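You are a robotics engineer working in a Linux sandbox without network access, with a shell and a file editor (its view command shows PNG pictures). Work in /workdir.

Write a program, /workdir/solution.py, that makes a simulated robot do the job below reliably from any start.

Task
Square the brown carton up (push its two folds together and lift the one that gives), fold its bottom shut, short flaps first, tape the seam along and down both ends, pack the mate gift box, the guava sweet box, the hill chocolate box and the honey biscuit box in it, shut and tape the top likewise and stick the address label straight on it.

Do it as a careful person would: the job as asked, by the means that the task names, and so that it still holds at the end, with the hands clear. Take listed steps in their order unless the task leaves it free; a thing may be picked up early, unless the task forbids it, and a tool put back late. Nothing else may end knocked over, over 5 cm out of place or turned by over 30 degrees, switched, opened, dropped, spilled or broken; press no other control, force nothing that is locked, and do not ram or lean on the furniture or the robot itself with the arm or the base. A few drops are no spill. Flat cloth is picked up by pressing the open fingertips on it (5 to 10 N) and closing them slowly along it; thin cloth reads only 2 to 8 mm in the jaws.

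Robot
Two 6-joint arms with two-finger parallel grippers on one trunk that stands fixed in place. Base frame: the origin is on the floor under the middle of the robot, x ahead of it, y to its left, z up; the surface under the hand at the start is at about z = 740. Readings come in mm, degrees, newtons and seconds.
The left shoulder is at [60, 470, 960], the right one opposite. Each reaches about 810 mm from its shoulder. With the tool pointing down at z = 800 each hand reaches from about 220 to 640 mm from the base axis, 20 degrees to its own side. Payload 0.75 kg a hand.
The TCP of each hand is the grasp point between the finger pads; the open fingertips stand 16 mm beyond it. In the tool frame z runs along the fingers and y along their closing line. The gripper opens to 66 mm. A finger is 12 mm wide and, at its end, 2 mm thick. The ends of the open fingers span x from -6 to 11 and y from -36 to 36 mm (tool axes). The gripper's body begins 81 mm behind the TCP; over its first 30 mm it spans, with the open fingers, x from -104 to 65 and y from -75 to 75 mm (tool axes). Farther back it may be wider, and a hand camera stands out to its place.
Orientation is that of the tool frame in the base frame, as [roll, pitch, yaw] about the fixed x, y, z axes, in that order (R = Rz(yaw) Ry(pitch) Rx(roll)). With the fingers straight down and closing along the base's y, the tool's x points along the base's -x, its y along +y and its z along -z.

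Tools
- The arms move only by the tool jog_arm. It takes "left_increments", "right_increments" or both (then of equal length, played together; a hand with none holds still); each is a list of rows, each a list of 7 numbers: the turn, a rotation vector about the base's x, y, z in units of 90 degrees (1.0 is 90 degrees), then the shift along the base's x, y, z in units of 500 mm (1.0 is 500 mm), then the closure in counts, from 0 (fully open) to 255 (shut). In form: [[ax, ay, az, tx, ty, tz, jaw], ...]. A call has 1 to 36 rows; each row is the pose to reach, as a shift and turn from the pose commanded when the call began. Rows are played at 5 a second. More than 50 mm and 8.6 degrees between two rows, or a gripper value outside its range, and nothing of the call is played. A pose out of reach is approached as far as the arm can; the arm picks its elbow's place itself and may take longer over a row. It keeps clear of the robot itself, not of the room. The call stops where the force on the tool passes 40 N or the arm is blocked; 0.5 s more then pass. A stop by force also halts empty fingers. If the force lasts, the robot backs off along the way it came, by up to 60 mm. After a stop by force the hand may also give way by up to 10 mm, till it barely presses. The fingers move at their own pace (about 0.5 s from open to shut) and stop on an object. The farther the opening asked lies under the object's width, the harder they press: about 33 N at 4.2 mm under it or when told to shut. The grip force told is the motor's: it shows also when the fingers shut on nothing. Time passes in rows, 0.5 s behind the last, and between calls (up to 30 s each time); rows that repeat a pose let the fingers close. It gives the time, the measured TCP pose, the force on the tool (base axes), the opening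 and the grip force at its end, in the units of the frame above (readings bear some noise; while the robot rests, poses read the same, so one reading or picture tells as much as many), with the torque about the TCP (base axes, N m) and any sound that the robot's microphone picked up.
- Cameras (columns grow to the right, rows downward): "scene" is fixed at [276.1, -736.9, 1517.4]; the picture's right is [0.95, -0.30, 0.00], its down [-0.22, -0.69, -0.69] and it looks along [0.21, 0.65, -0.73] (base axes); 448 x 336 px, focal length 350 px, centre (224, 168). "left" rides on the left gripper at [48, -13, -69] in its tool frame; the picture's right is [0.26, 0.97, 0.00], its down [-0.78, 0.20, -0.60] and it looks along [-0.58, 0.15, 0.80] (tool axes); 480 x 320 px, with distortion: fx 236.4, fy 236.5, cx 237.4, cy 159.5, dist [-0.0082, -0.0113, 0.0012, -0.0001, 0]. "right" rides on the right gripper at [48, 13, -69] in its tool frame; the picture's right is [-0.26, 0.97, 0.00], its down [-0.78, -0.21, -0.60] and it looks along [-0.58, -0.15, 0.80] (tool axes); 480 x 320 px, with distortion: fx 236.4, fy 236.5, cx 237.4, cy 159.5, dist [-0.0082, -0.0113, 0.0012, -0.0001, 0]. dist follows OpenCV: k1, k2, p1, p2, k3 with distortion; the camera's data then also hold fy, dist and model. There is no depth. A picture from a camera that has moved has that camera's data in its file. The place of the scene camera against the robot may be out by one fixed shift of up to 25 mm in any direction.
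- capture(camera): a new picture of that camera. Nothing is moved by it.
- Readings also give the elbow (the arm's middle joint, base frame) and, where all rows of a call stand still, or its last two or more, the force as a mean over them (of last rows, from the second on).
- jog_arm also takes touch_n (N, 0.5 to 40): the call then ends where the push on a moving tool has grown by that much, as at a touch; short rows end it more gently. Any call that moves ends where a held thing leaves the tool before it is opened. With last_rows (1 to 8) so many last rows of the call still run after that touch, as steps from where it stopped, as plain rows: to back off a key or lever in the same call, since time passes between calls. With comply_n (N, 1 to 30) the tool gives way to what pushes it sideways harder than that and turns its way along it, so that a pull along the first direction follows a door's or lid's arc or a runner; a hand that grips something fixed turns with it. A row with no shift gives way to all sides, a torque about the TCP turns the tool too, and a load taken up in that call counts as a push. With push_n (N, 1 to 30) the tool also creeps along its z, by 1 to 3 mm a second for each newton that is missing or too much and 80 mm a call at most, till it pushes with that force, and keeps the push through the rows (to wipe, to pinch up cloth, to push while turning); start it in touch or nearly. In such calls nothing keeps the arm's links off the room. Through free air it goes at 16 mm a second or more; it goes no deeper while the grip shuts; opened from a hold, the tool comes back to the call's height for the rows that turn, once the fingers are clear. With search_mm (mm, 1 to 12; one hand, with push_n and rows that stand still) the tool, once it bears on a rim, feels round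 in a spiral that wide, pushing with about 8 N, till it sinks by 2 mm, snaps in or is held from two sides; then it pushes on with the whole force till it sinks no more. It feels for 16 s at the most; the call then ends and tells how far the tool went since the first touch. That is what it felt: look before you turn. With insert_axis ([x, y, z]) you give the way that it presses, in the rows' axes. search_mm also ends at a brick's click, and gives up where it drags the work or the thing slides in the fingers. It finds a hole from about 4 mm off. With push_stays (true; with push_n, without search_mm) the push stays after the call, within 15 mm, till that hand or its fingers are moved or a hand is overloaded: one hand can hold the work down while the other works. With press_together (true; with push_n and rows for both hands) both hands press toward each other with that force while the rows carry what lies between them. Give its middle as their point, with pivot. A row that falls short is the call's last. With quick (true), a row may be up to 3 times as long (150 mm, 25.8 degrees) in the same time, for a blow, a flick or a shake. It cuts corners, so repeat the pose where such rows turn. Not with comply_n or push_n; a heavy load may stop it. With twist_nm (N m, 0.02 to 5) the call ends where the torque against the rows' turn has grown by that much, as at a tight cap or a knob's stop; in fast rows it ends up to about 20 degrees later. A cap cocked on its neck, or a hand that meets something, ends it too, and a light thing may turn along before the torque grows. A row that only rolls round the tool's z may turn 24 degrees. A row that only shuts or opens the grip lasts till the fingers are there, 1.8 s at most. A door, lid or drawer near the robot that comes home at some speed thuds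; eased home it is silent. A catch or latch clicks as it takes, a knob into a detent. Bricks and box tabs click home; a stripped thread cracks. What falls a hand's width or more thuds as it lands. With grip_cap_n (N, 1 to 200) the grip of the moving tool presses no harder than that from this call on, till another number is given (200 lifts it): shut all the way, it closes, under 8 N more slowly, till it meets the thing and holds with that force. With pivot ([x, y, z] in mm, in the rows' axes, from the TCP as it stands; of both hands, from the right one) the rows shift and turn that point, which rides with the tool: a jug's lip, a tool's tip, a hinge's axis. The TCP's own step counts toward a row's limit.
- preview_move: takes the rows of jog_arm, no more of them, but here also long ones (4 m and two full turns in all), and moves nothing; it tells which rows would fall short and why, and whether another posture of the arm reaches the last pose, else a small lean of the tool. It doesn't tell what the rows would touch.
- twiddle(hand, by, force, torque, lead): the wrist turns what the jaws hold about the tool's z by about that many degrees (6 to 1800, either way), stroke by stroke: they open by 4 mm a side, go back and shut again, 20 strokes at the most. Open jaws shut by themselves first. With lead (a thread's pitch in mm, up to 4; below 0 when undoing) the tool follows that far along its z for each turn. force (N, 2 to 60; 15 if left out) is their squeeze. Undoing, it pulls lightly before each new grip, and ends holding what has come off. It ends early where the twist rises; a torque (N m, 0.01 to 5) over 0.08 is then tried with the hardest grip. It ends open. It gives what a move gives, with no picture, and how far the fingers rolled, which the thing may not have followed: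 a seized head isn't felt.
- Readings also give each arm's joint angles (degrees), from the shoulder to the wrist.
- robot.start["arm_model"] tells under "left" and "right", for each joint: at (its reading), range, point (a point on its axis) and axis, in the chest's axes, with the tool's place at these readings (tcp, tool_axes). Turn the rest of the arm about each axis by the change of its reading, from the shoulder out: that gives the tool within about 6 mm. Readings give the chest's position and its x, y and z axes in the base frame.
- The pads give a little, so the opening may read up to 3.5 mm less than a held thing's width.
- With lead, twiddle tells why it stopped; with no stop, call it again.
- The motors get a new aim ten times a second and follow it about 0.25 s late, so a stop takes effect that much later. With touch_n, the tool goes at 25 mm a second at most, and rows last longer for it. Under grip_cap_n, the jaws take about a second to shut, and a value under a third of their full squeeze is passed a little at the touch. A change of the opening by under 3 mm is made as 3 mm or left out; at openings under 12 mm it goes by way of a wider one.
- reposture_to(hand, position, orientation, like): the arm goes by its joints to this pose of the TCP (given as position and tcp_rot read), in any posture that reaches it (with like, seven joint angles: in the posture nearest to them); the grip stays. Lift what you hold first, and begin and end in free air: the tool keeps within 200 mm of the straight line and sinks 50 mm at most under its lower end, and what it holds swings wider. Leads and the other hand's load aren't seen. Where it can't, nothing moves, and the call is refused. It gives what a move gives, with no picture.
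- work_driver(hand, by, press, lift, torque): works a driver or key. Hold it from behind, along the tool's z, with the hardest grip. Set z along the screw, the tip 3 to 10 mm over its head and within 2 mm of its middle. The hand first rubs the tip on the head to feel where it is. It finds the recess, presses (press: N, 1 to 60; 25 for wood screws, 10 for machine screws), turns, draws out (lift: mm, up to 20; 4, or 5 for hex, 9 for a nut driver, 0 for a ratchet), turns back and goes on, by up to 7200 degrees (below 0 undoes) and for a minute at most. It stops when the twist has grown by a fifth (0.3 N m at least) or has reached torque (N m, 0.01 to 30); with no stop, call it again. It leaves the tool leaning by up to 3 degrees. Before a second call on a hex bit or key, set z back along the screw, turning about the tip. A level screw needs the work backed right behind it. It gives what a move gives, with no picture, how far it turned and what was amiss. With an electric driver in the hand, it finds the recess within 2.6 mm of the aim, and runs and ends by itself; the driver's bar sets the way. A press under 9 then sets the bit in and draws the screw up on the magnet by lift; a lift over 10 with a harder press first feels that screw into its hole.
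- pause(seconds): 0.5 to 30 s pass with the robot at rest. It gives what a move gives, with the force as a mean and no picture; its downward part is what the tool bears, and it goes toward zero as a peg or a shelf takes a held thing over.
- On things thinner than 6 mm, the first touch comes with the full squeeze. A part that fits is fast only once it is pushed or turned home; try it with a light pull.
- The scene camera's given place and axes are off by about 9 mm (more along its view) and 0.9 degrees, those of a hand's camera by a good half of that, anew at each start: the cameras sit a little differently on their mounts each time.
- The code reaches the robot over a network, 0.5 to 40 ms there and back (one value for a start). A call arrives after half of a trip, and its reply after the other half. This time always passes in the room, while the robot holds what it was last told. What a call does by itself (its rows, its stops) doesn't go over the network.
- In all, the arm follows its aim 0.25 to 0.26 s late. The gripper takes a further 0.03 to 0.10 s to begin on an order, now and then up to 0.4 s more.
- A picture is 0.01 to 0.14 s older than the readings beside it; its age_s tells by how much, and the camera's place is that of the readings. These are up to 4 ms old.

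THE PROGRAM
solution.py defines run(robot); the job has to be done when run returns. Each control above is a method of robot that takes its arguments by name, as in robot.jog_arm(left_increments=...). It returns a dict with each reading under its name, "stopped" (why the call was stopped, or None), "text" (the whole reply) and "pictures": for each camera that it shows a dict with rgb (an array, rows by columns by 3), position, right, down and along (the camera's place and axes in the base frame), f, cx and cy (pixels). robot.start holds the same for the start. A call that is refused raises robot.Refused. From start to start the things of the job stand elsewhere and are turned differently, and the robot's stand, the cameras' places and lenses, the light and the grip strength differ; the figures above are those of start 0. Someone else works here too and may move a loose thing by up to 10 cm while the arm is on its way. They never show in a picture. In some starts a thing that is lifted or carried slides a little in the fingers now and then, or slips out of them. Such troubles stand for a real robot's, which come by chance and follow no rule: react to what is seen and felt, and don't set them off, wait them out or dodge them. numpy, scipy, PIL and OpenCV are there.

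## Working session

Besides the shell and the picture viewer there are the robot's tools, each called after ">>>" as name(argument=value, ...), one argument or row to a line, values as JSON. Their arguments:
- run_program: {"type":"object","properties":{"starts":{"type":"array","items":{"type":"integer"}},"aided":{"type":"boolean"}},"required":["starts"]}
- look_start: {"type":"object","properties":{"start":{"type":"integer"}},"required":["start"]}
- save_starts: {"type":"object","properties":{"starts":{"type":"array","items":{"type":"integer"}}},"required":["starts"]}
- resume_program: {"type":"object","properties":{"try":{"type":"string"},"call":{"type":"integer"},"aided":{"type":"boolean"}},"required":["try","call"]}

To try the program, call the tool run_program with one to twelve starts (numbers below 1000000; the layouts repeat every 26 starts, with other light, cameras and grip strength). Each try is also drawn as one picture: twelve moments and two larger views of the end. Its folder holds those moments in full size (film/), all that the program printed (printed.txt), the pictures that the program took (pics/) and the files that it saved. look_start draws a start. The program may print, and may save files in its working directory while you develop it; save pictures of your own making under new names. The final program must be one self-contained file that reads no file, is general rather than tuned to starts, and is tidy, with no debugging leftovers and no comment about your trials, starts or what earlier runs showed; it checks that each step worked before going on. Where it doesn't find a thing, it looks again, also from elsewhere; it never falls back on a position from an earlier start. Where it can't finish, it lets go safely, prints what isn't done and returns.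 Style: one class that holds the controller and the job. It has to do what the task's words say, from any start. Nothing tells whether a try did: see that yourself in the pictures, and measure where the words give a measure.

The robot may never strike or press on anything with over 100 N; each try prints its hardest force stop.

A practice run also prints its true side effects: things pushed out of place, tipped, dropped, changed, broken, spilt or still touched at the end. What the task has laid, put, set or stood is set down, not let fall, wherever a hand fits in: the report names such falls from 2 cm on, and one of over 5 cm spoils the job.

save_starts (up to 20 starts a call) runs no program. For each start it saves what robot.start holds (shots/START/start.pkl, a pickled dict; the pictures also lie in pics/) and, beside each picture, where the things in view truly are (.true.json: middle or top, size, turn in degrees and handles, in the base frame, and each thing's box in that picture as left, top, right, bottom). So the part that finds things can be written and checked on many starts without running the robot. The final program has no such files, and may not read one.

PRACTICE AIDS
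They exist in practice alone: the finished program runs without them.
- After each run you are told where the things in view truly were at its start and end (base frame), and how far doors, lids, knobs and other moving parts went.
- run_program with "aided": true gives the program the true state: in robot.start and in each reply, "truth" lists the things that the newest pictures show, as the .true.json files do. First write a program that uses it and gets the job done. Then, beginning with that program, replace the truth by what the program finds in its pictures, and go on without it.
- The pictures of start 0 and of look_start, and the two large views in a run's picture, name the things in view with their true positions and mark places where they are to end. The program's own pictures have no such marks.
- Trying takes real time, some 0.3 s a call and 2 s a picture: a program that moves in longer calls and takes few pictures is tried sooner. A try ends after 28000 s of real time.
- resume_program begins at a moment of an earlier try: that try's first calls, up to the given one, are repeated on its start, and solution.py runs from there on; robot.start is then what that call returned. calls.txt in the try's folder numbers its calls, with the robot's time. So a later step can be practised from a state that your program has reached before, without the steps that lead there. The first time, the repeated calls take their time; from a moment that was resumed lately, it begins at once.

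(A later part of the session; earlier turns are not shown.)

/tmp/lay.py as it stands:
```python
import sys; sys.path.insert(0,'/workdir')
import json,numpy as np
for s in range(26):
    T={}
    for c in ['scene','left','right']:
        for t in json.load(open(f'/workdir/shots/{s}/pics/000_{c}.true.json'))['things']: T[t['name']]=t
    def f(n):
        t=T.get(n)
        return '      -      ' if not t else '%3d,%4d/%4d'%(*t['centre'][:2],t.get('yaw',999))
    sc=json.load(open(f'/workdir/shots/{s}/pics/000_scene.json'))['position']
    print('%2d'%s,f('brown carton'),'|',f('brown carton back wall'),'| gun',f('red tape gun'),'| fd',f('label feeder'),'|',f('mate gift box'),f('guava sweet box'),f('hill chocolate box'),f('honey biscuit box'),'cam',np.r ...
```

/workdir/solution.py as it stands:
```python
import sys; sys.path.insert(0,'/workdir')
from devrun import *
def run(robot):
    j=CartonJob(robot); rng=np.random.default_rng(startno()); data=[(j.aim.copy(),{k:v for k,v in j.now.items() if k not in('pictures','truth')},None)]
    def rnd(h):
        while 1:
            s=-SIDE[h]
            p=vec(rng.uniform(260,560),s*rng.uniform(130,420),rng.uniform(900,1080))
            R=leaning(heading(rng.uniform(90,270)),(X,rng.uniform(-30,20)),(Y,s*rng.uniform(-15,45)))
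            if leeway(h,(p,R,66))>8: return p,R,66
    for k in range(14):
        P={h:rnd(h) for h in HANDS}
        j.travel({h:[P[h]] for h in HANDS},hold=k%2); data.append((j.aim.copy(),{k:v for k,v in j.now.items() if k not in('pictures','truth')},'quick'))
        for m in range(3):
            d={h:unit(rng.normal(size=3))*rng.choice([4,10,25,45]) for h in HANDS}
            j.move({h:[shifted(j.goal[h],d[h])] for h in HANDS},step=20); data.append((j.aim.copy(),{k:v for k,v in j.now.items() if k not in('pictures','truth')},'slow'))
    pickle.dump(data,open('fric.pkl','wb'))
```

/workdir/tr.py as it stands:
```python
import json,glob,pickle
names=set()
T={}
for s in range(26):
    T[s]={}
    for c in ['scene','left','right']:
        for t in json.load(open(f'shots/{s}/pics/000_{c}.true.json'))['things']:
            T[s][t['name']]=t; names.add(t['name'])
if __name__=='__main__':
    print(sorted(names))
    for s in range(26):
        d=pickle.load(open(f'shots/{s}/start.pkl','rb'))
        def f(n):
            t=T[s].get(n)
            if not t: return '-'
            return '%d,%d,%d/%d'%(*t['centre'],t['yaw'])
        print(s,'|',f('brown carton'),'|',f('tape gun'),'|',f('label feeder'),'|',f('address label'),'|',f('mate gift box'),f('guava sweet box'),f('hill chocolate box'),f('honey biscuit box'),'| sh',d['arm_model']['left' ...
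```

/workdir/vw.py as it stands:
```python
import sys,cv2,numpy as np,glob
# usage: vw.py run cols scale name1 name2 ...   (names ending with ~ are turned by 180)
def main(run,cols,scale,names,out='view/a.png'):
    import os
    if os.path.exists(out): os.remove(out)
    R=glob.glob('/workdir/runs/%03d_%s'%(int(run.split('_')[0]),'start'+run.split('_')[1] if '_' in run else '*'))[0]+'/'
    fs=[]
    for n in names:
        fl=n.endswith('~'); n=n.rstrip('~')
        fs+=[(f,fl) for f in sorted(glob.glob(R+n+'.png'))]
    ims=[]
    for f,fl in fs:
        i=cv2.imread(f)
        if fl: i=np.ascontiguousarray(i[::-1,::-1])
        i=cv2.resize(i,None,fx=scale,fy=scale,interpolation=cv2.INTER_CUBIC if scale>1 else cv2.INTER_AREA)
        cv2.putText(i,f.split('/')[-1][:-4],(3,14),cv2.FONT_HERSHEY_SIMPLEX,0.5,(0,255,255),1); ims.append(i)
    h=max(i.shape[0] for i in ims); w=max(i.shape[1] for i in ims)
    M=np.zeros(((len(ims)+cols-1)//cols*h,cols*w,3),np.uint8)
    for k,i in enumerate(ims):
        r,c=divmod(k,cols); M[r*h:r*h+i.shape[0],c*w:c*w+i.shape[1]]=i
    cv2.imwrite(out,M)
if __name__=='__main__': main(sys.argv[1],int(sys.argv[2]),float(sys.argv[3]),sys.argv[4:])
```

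```bash
cd /workdir; for r in 056 057 061 062 064 065; do echo "=== $r"; tail -n +3 runs/${r}_start13/solution.py; done; cat runs/031_start13/printed.txt | cut -c1-170 | grep -v "^#.* r p"; python3 vw.py 31 4 0.85 'a[1-7]' r1
```

```text
=== 056
def run(robot):
    d=Dev(robot,(53,131)); d.lax=1
    h='right'
    d.go('left',(d.pose('left')[0]-Z*18,d.pose('left')[1]),quiet=True)
    G=Rz(33); c=A(469,-462,769); p=c+G@A(-52,-17,0); R=G@Ry(-36)@FL@Rz(180)
    d.jgo(h,p+Z*130,R,60,quiet=True); d.settle({h:(p+Z*60,R)},n=2); d.cap(h,'a0')
    d.go(h,d.c(h)-Z*58,step=15); d.settle({h:(p+2*Z,R)},n=1); d.show(h)
    d.grip(h,255,n=5); d.cap(h,'a1'); gunstate(d)
    d.go(h,d.c(h)+Z*100,step=10,hold=2); d.cap(h,'a2'); gunstate(d)
    d.go(h,d.c(h)+Z*150,step=15,hold=3); d.cap(h,'a3'); gunstate(d); d.cap('scene','a4')
=== 057
def run(robot):
    d=Dev(robot,(56,145)); d.lax=1
    h='right'
    c,n=A(387,-114,929),Rz(80)@X; l=np.cross(Z,n); B=np.array([l,n,Z])
    def gp(s,z,e,o=0):
        p,R=gunpose(c+s*l+z*Z+o*n,e,l,beta=50,gx=-57); return p,R@Rz(180)
    def st(tag,cam='right'):
        d.state(tag,cam,pic=tag); P=gunstate(d); d.show(h); print('   M',d.r['right_moment'],None if P is None else B@(P-c))
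    d.jgo(h,*gp(-150,-10,85,-110),quiet=True); d.go(h,gp(-150,-30,86),hold=2,quiet=True); st('a0')
    d.go(h,gp(-120,-30,86),step=8,quiet=True); st('a1')
    d.go(h,gp(-115,10,80),gp(-105,25,70),gp(-80,15,60),step=8,turn=3,quiet=True); st('a2')
    d.go(h,gp(-30,0,55),step=8,quiet=True); st('a3')
    d.go('left',d.c('left')+Z*35+n*30,d.c('left')+Z*70+n*90,quiet=True); st('a4','scene')
    RL=frame(-Z-n*1.0,x=Z); p=c+l*20+n*70-RL[:,2]*16
    d.jgo('left',p+Z*45,RL,150,quiet=True); d.go('left',p-Z*18,step=10); st('a5','left')
    d.go(h,gp(40,-3,50),step=8,quiet=True); st('b0','left')
    d.go(h,gp(120,-3,42),step=8,quiet=True); st('b1','scene')
    d.go(h,gp(150,-3,38),step=8,quiet=True); st('b2','scene')
=== 061
def run(robot):
    d=Dev(robot,(57,165)); d.lax=1
    h='right'
    c,n=A(349,-102,929),Rz(76)@X; l=np.cross(Z,n); B=np.array([l,n,Z])
    def gp(s,z,e,o=0):
        p,R=gunpose(c+s*l+z*Z+o*n,e,l,beta=50,gx=-52); return p,R@Rz(180)
    def st(tag,cam='right'):
        d.state(tag,cam); g=d.truth['red tape gun']; p,R=d.pose(h); gc=A(*g['centre']); gy=-R[:,1]; gx=unit(gc-A(*g['handles'][0])-17*gy); gy=unit(gy-gx*(gx@gy))
        print('    roller',B@(gc+141.5*gx-50.5*gy-c),'read',B@(p+R@A(122,35,150)-c),'F',B@d.F(h),'M',d.r['right_moment'])
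    d.go(h,gp(122,-3,30),gp(140,-3,30),step=5,turn=3,quiet=True); st('a0')
    for k,(s,z,e) in enumerate(((122,0,30),(108,2,30),(106,-20,30),(106,-42,30),(106,-42,38),(106,-42,46),(106,-42,54))):
        d.go(h,gp(s,z,e),step=4,turn=3,quiet=True); st('b%d'%k)
    d.go(h,gp(150,-42,54),step=8,quiet=True)
    d.go('left',d.c('left')+Z*60,quiet=True)
    d.jgo('left',*d.lookpose('left',c+l*170+n*190+Z*30,c+l*130-Z*50),0,quiet=True); d.cap('left','c0')
    d.go(h,gp(170,100,54),gp(170,100,54,-150),step=15,quiet=True); d.cap('left','c1')
    G=Rz(33); p=A(469,-462,769)+G@A(-52,-17,0); R=G@Ry(-36)@FL@Rz(180)
    d.jgo(h,p+Z*280,R,quiet=True); d.go(h,p+Z*70,quiet=True); d.go(h,p-Z*3,step=10,hold=1); d.grip(h,60,quiet=True); d.go(h,p+Z*130,step=20,quiet=True); d.cap(h); print(d.truth['red tape gun'])
    d.jgo(h,*d.lookpose(h,c-l*200-n*150+Z*70,c-l*124-Z*30),0); d.cap(h,'c2')
=== 062
def run(robot):
    d=Dev(robot,(61,192)); d.lax=1
    d.state('start',pic='a0')
    c,n=A(355,-97,850),Rz(77)@X
    if 'dry' not in os.getcwd():
        c,l,n=standing(d); n=np.cross(l,Z); c=c+850*Z
    print(c,n)
    d.go('right',d.c('right')+Z*100,quiet=True)
    for h in SIDE:
        p,R,_=sq(h,c+Z*60,n,0,25,60); d.repost(h,p,R)
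    d.both(*[[sq(h,c,n,0,25,30)] for h in SIDE],step=20,hold=1); d.state('near',pic='a1')
    d.both(*[[sq(h,c,n,0,25,-18)] for h in SIDE],step=8,hold=2); d.state('sq',pic='a2')
    c=A(375,-60,0); n=Rz(85)@X
    for k,(z,phi,tau) in enumerate(((950,0,12),(950,-45,0),(950,-90,0),(950,-135,0),(950,-180,-12),(830,-180,-22),(812,-180,-22))):
        d.both(*[[sq(h,c+Z*z,n,phi,tau,-18)] for h in SIDE],step=15,turn=5,hold=2); d.state('%d'%phi,pic='a%d'%(k+3))
    d.both(*[[sq(h,c+Z*812,n,180,-22,30)] for h in SIDE],step=10); d.state('free',pic='b0')
=== 064
def run(robot):
    d=Dev(robot,(61,192)); d.lax=1
    h='left'
    L=A(613,115,815)
    def lab(L,yaw,tau=20,back=0,dz=0,j=255,off=50):
        f=Rz(yaw)@X; g=np.cross(Z,f); a=Rz(yaw-off)@X; t=np.radians(tau)
        R=frame(a*np.cos(t)-Z*np.sin(t),x=np.cross(a,Z))
        return L-45*f+18*g+Z*dz-a*back-R@A(0,0,16),R,j
    def st(t):
        d.cap(h,t); d.show(h,t); print('    ',d.truth.get('address label'))
    d.go(h,d.c(h)+A(0,60,60),quiet=True)
    d.repost(h,*lab(L,14,back=60,dz=40)[:2],flip=True); d.go(h,lab(L,14,back=45,j=130),quiet=True); d.settle({h:lab(L,14,back=45)[:2]},n=2); st('a0')
    d.go(h,d.c(h)+Rz(-36)@X*45,step=10,quiet=True); d.settle({h:lab(L,14)[:2]},n=1); st('a1')
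    d.grip(h,255,n=4,quiet=True); st('a2')
    f=Rz(14)@X; c0=d.c(h)
    for k,(b,z) in enumerate(((10,20),(20,50),(40,90),(80,160))):
        d.go(h,c0-f*b+Z*z,step=8,hold=1,quiet=True); st('b%d'%k); d.cap('scene','c%d'%k)
=== 065
def run(robot):
    d=Dev(robot,(64,215)); d.lax=1
    h='left'
    c,n=A(389,-44,929),Rz(96)@X; l=np.cross(Z,n); B=np.array([l,n,Z])
    def lab(L,yaw,tau=20,back=0,dz=0,j=255,off=50):
        f=Rz(yaw)@X; g=np.cross(Z,f); a=Rz(yaw-off)@X; t=np.radians(tau)
        R=frame(a*np.cos(t)-Z*np.sin(t),x=np.cross(a,Z))
        return L-45*f+18*g+Z*dz-a*back-R@A(0,0,16),R,j
    def st(t):
        d.cap('scene',t); d.cap('right','r'+t); t_=d.truth.get('address label'); print('#%d'%d.n,t,B@(d.tip(h,A(0,0,16))-c),d.F(h),B@(A(*t_['centre'])-c),t_['yaw'],t_['tilt'],t_['foot_top_z'],'R',B@(d.tip('right',A(0,0,16))-c),d.F('right'))
    def rub(s,z,j=80):
        R=frame(-Z+n*0.55,y=n); R=frame(-Z+n*0.55,x=-Z); return c+l*s+n*36+Z*z-R@A(0,0,16),R,j
    L=c+n*40
    d.go('right',d.c('right')+Z*200,quiet=True); d.jgo('right',*rub(-30,110),quiet=True)
    d.go(h,d.c(h)+Z*50,lab(L-l*12,4,dz=85),quiet=True); st('a0')
    d.go(h,lab(L-l*10,4,dz=45),step=8,quiet=True); st('a1')
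    d.go(h,lab(L,4,dz=14),step=6,quiet=True); st('a2')
    d.go('right',rub(-20,20),quiet=True); d.go('right',rub(-20,-8),step=6,hold=2,quiet=True); st('a3')
    d.go('right',rub(-45,-8),rub(15,-8),step=8,quiet=True); st('a4')
    d.grip(h,200,quiet=True); st('a5')
    d.go(h,lab(L,4,dz=14,back=40,j=200),step=6,quiet=True); st('a6')
    d.go(h,lab(L,4,dz=60,back=100,j=200),step=20,quiet=True)
    d.go('right',rub(55,-8),step=8,quiet=True); d.go('right',rub(55,100),quiet=True); st('a7')
#40 near front [422.0, -101.0, 742.0] -90.0 0 bbf 0 btf 0 bw 109 fbf 0 lbf -0 ltf -0 lw 71 rbf -0 rtf -0 rw 71
#44 held front [423.0, -101.0, 742.0] -90.0 0 bbf -1 btf 0 bw 109 fbf 0 ftf 1 lbf -0 ltf -0 lw 71 rbf -0
#46 10 front [379.0, -93.0, 773.0] -90.0 13 bbf -0 btf 0 bw 106 fbf 0 lbf -0 ltf -0 lw 74 rbf -0 rw 74
#48 35 front [312.0, -92.0, 820.0] -91.0 35 bbf -2 btf 0 bw 106 fbf 0 lbf -0 ltf -0 lw 74 rbf -0 rw 74
#50 65 front [272.0, -90.0, 870.0] -91.0 64 bbf -3 btf 0 bw 107 fbf 0 lbf -0 lw 73 rbf -0 rtf -0 rw 73
#52 90 front [273.0, -90.0, 923.0] -91.0 89 bbf -3 btf 0 bw 107 fbf 0 lbf -0 lw 73 rbf -0 rtf -0 rw 73
#54 105 front [264.0, -89.0, 956.0] -91.0 103 bbf -3 btf 0 bw 107 fbf 0 lbf -0 lw 73 rbf -0 rtf -0 rw 73
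#56 100 front [275.0, -89.0, 915.0] -92.0 99 bbf -3 btf 0 bw 107 fbf 0 lbf -0 lw 73 rbf -0 rtf -0 rw 73
#58 95 front [280.0, -91.0, 896.0] -91.0 96 bbf -2 btf 0 bw 107 fbf 0 lbf -0 lw 73 rbf -0 rtf -0 rw 73
#60 90 front [290.0, -95.0, 898.0] -91.0 98 bbf 4 btf 4 bw 107 fbf 0 lbf -0 lw 73 rbf -0 rtf -0 rw 73
#63 free front [275.0, -98.0, 876.0] -90.0 90 bbf -0 btf 2 bw 107 fbf -0 lbf -0 ltf -0 lw 73 rbf -0 rw 73
```

View /workdir/view/a.png

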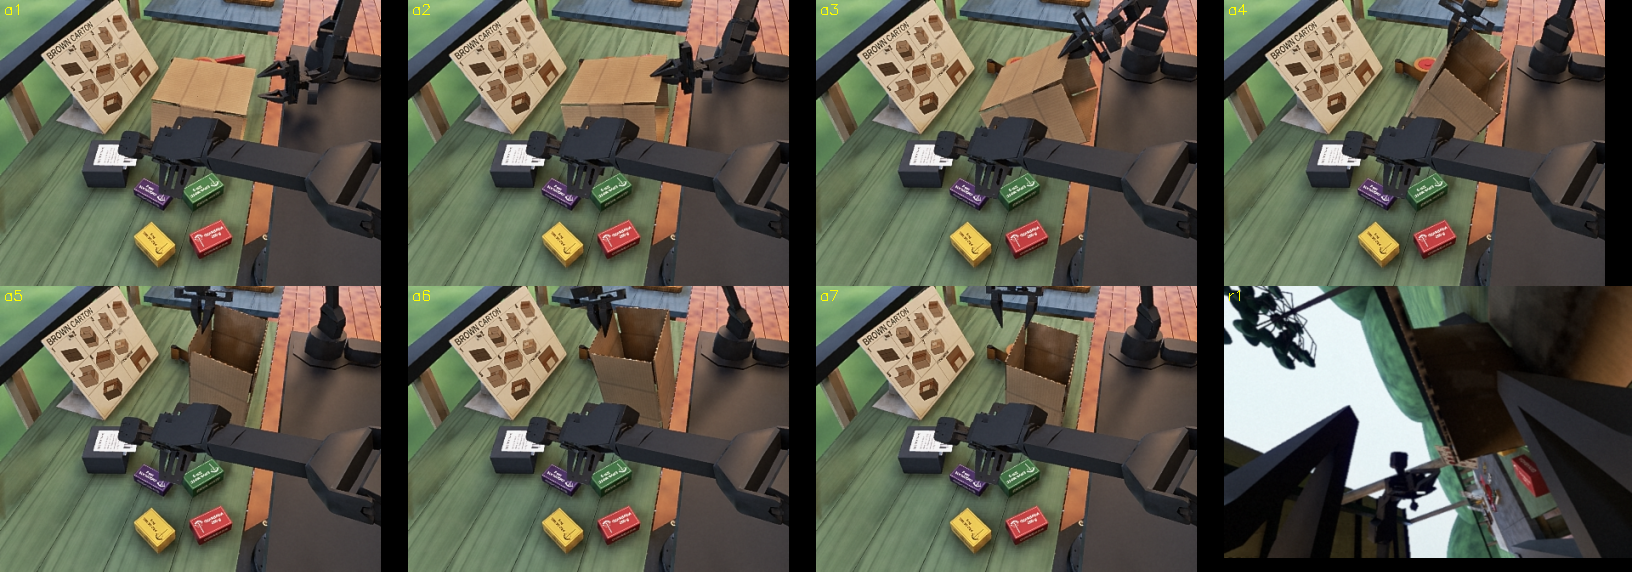

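```bash
cd /workdir; python3 /tmp/lay.py | cut -c1-135; cat dry.py | head -60
```

```text
 0 420,-165/ -90 | 420,-335/ 999 | gun       -       | fd 616,  80/ -90 | 330,  25/   0 326, 167/ 131 481,  93/-162 497, 194/ -89 cam [
 1 329,-183/ -99 | 303,-351/ 999 | gun       -       | fd       -       | 477,  21/ -14 274, 159/  28 513, 188/  13 391, 173/ -62 cam [
 2       -       | 454,-349/ 999 | gun       -       | fd 640, -33/ -74 | 314,  30/  -4 356, 133/-132       -       498,  -6/   7 cam [
 3 476,-256/ -83 | 497,-424/ 999 | gun       -       | fd       -       | 324, -43/  24 347, 118/ 129 494, -44/   0 519,  78/ -84 cam [
 4 335,-196/-101 | 302,-362/ 999 | gun       -       | fd       -       | 294,  30/   0 277, 142/ -92 454,  35/  64 406, 173/  -2 cam [
 5 379,-136/ -87 | 387,-306/ 999 | gun       -       | fd 663, 125/ -60 | 461,  54/   5 477, 296/  -6 331, 128/ 149 307, 262/ 112 cam [
 6 370,-215/ -90 | 370,-385/ 999 | gun       -       | fd       -       | 280, -25/   0 307,  71/-127 415, -25/   0 456, 152/ 101 cam [
 7 439,-205/ -92 | 433,-374/ 999 | gun       -       | fd       -       | 318, -27/  -4 358, 186/  -2 471,   8/ -81 355,  84/  12 cam [
 8 380,-300/ -79 | 413,-467/ 999 | gun 520,-660/   8 | fd       -       | 313, -84/  12 387, 151/ 157 454,-103/-156 456,  20/  30 cam [
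 9 395,-171/ -76 | 435,-337/ 999 | gun       -       | fd 575, 112/ -85 | 264,  30/  23 378, 274/ -16 397,  36/  12 369, 173/ -35 cam [
10 377,-176/ -60 | 461,-323/ 999 | gun       -       | fd 602,  81/ -71 | 276,  67/ 119 387, 202/ 169 590, -94/ -45 415,  88/ -10 cam [
11 420,-115/ -90 | 420,-285/ 999 | gun       -       | fd       -       | 330,  75/   0 341, 250/-101 469, 135/ 170 518, 261/-157 cam [
12 496, -83/ -73 | 544,-246/ 999 | gun       -       | fd 681, 161/ -88 | 337, 122/  16 299, 292/  13 510, 159/ -25 495, 317/  56 cam [
13 417, -67/ -90 | 416,-237/ 999 | gun       -       | fd 638, 121/ -76 | 360, 134/  50 309, 264/-138 490, 172/ -16 434, 314/ -30 cam [
14 444,-158/-115 | 373,-312/ 999 | gun       -       | fd 646, 111/ -74 | 337,  62/ -10 323, 180/   4 464,  93/ -25 505, 211/  21 cam [
15       -       | 403,-332/ 999 | gun       -       | fd       -       | 382,  14/  -8       -       514,  15/   5 433, 121/ -19 cam [
16       -       | 320,-235/ 999 | gun       -       | fd 516, 180/ -90 | 247, 227/-108 417, 314/ -87 356,  89/ 175 365, 225/   0 cam [
17 370,-215/ -90 | 370,-385/ 999 | gun       -       | fd       -       | 280, -25/   0 278, 112/-129 422,  80/ 162 446, 164/   9 cam [
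18 370,-165/ -90 | 370,-335/ 999 | gun       -       | fd 566,  80/ -90 | 280,  25/   0 318, 157/  76 415,  25/   0 438, 138/ -57 cam [
19 408,-221/ -66 | 478,-376/ 999 | gun       -       | fd 616, -40/-120 | 266, 100/  93 317, -18/  32 373, 202/  66 446,  -2/  -9 cam [
20 426,-142/-112 | 363,-300/ 999 | gun       -       | fd 655, 132/ -98 | 349,  78/  10 326, 238/-137 516,  47/  19 458, 236/  -9 cam [
21 349,-123/ -89 | 351,-293/ 999 | gun       -       | fd       -       | 322,  70/ -12 327, 191/ 104 450, 109/-105 475, 276/-139 cam [
22 324,-202/ -82 | 348,-371/ 999 | gun 439,-550/  19 | fd       -       | 280,  26/ -13 253, 120/  -9 419,  56/ -17 412, 209/ -40 cam [
23 286, -71/ -85 | 300,-240/ 999 | gun       -       | fd 639, 110/-106 | 299, 113/ 177 255, 266/  22 423,  95/  -1 455, 224/ -26 cam [
24 335,-102/ -87 | 343,-271/ 999 | gun       -       | fd 633, 129/ -91 | 271, 113/   0 335, 355/ -62 397, 147/-112 459, 270/  76 cam [
25 339,-183/ -90 | 340,-353/ 999 | gun       -       | fd 564, 155/ -76 | 279,  32/ -12 409,  66/ 112 534, -31/  22 425, 213/ 172 cam [
# kinematic dry run of solution.py: python3 dry.py START [RUN CALL]
import warnings; warnings.simplefilter("ignore")
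import sys,os,pickle,glob,runpy,numpy as np
sys.path.insert(0,'/workdir')
from kin import *
from tr import T
n=int(sys.argv[1])
class Mock:
    class Refused(Exception): pass
    def __init__(s):
        s.start=pickle.load(open(f'/workdir/shots/{n%26}/start.pkl','rb'))
        s.truth=list(T[n%26].values())+[dict(name='red tape gun',handles=[[400,-600,769]],centre=[480,-560,769],yaw=10,tilt=0,foot_top_z=[740,798])]
        s.start['truth']=s.truth
        s.r={k:v for k,v in s.start.items() if k!='pictures'}
        s.cmd={h:(np.array(s.r[h+'_position']),rpy(s.r[h+'_tcp_rot'])) for h in SIDE}
        if len(sys.argv)>2:
            st=pickle.load(open(glob.glob('/workdir/runs/%03d_start%d/state.pkl'%(int(sys.argv[2]),n))[0],'rb'))
            s.cmd,_,r=pickle.loads(st[int(sys.argv[3])]); s.r.update(r); s.cmd=dict(s.cmd)
        s.t=0;s.k=0;s.pics=0
    def out(s): s.k+=1; return dict(s.r,stopped=None,text='',truth=s.truth,time_s=s.t)
    def jog_arm(s,**kw):
        for h in SIDE:
            rows=kw.get(h+'_increments')
            if not rows: continue
            c,C=s.cmd[h]; prev=(c,C); bad=None; hit=None; pv=np.array(kw.get('pivot',(0,0,0)),float)
            for w in rows:
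                D=rv(np.array(w[:3])*90); p,R=c+np.array(w[3:6])*500+pv-D@pv,D@C
                if not kw.get('quick') and (np.linalg.norm(p-prev[0])>50 or np.linalg.norm(logr(R@prev[1].T))>8.6): print('DRY: row too long',s.k+1,h)
                prev=(p,R); q0=np.delete(s.r[h+'_joint angles'],2); c_=[ik(h,p,R,f) for f in (0,1)]
                if c_[0] is None: bad=(p,None); continue
                q=min((q0+wrap(v-q0) for v in c_),key=lambda v:np.abs(v-q0).sum())
                if margin(q)<3: bad=(p,q)
                s.r[h+'_joint angles']=np.insert(np.clip(q,LO,HI),2,0)
                Wp=fk(h,q,1)[3]
                for nm,pt in (('wrist',Wp-Z*35),('lump',p+R@A(-120,0,-95)),('lump',p+R@A(-120,0,-140)),('cam',p+R@A(72,0,-69)),('rail',p+R@A(0,75,-95)-Z*20*(1-abs(R[2,1]))),('rail',p+R@A(0,-75,-95)-Z*20*(1-abs(R[2,1])))):
                    if pt[2]<742 or (pt[0]<195 and pt[2]<838): hit=(nm,np.round(pt))
            if hit: print('DRY: hits table/platform in call',s.k+1,h,hit)
            if bad: print('DRY: out of reach in call',s.k+1,h,np.round(bad[0]),None if bad[1] is None else np.round(bad[1]))
            s.r[h+'_grip_width']=max(3,66*(1-w[6]/255)); s.cmd[h]=prev; s.r[h+'_position']=prev[0]; s.r[h+'_tcp_rot']=torpy(prev[1]); L=len(rows)
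        s.t+=L*0.2+0.5
        return s.out()
    def reposture_to(s,hand,position,orientation,like):
        h=hand; s.cmd[h]=(np.array(position),rpy(orientation)); s.r[h+'_position']=position; s.r[h+'_tcp_rot']=orientation; s.r[h+'_joint angles']=like; s.t+=4
        if margin(np.delete(like,2))<3: print('DRY: reposture out of reach',h,np.round(like))
        return s.out()
    def capture(s,camera): s.pics+=1; return dict(s.out(),pictures={camera:s.start['pictures'][camera]})
    def pause(s,seconds): s.t+=seconds; return s.out()
m=Mock(); os.makedirs(f'/tmp/dry_start{n}',exist_ok=True); os.chdir(f'/tmp/dry_start{n}')
import io,contextlib
buf=io.StringIO()
try:
    with contextlib.redirect_stdout(buf): runpy.run_path('/workdir/solution.py')['run'](m)
finally:
    print('\n'.join(l for l in buf.getvalue().split('\n') if 'DRY' in l or 'UNREACH' in l)); print('calls',m.k,'time',round(m.t),'pics',m.pics)
```

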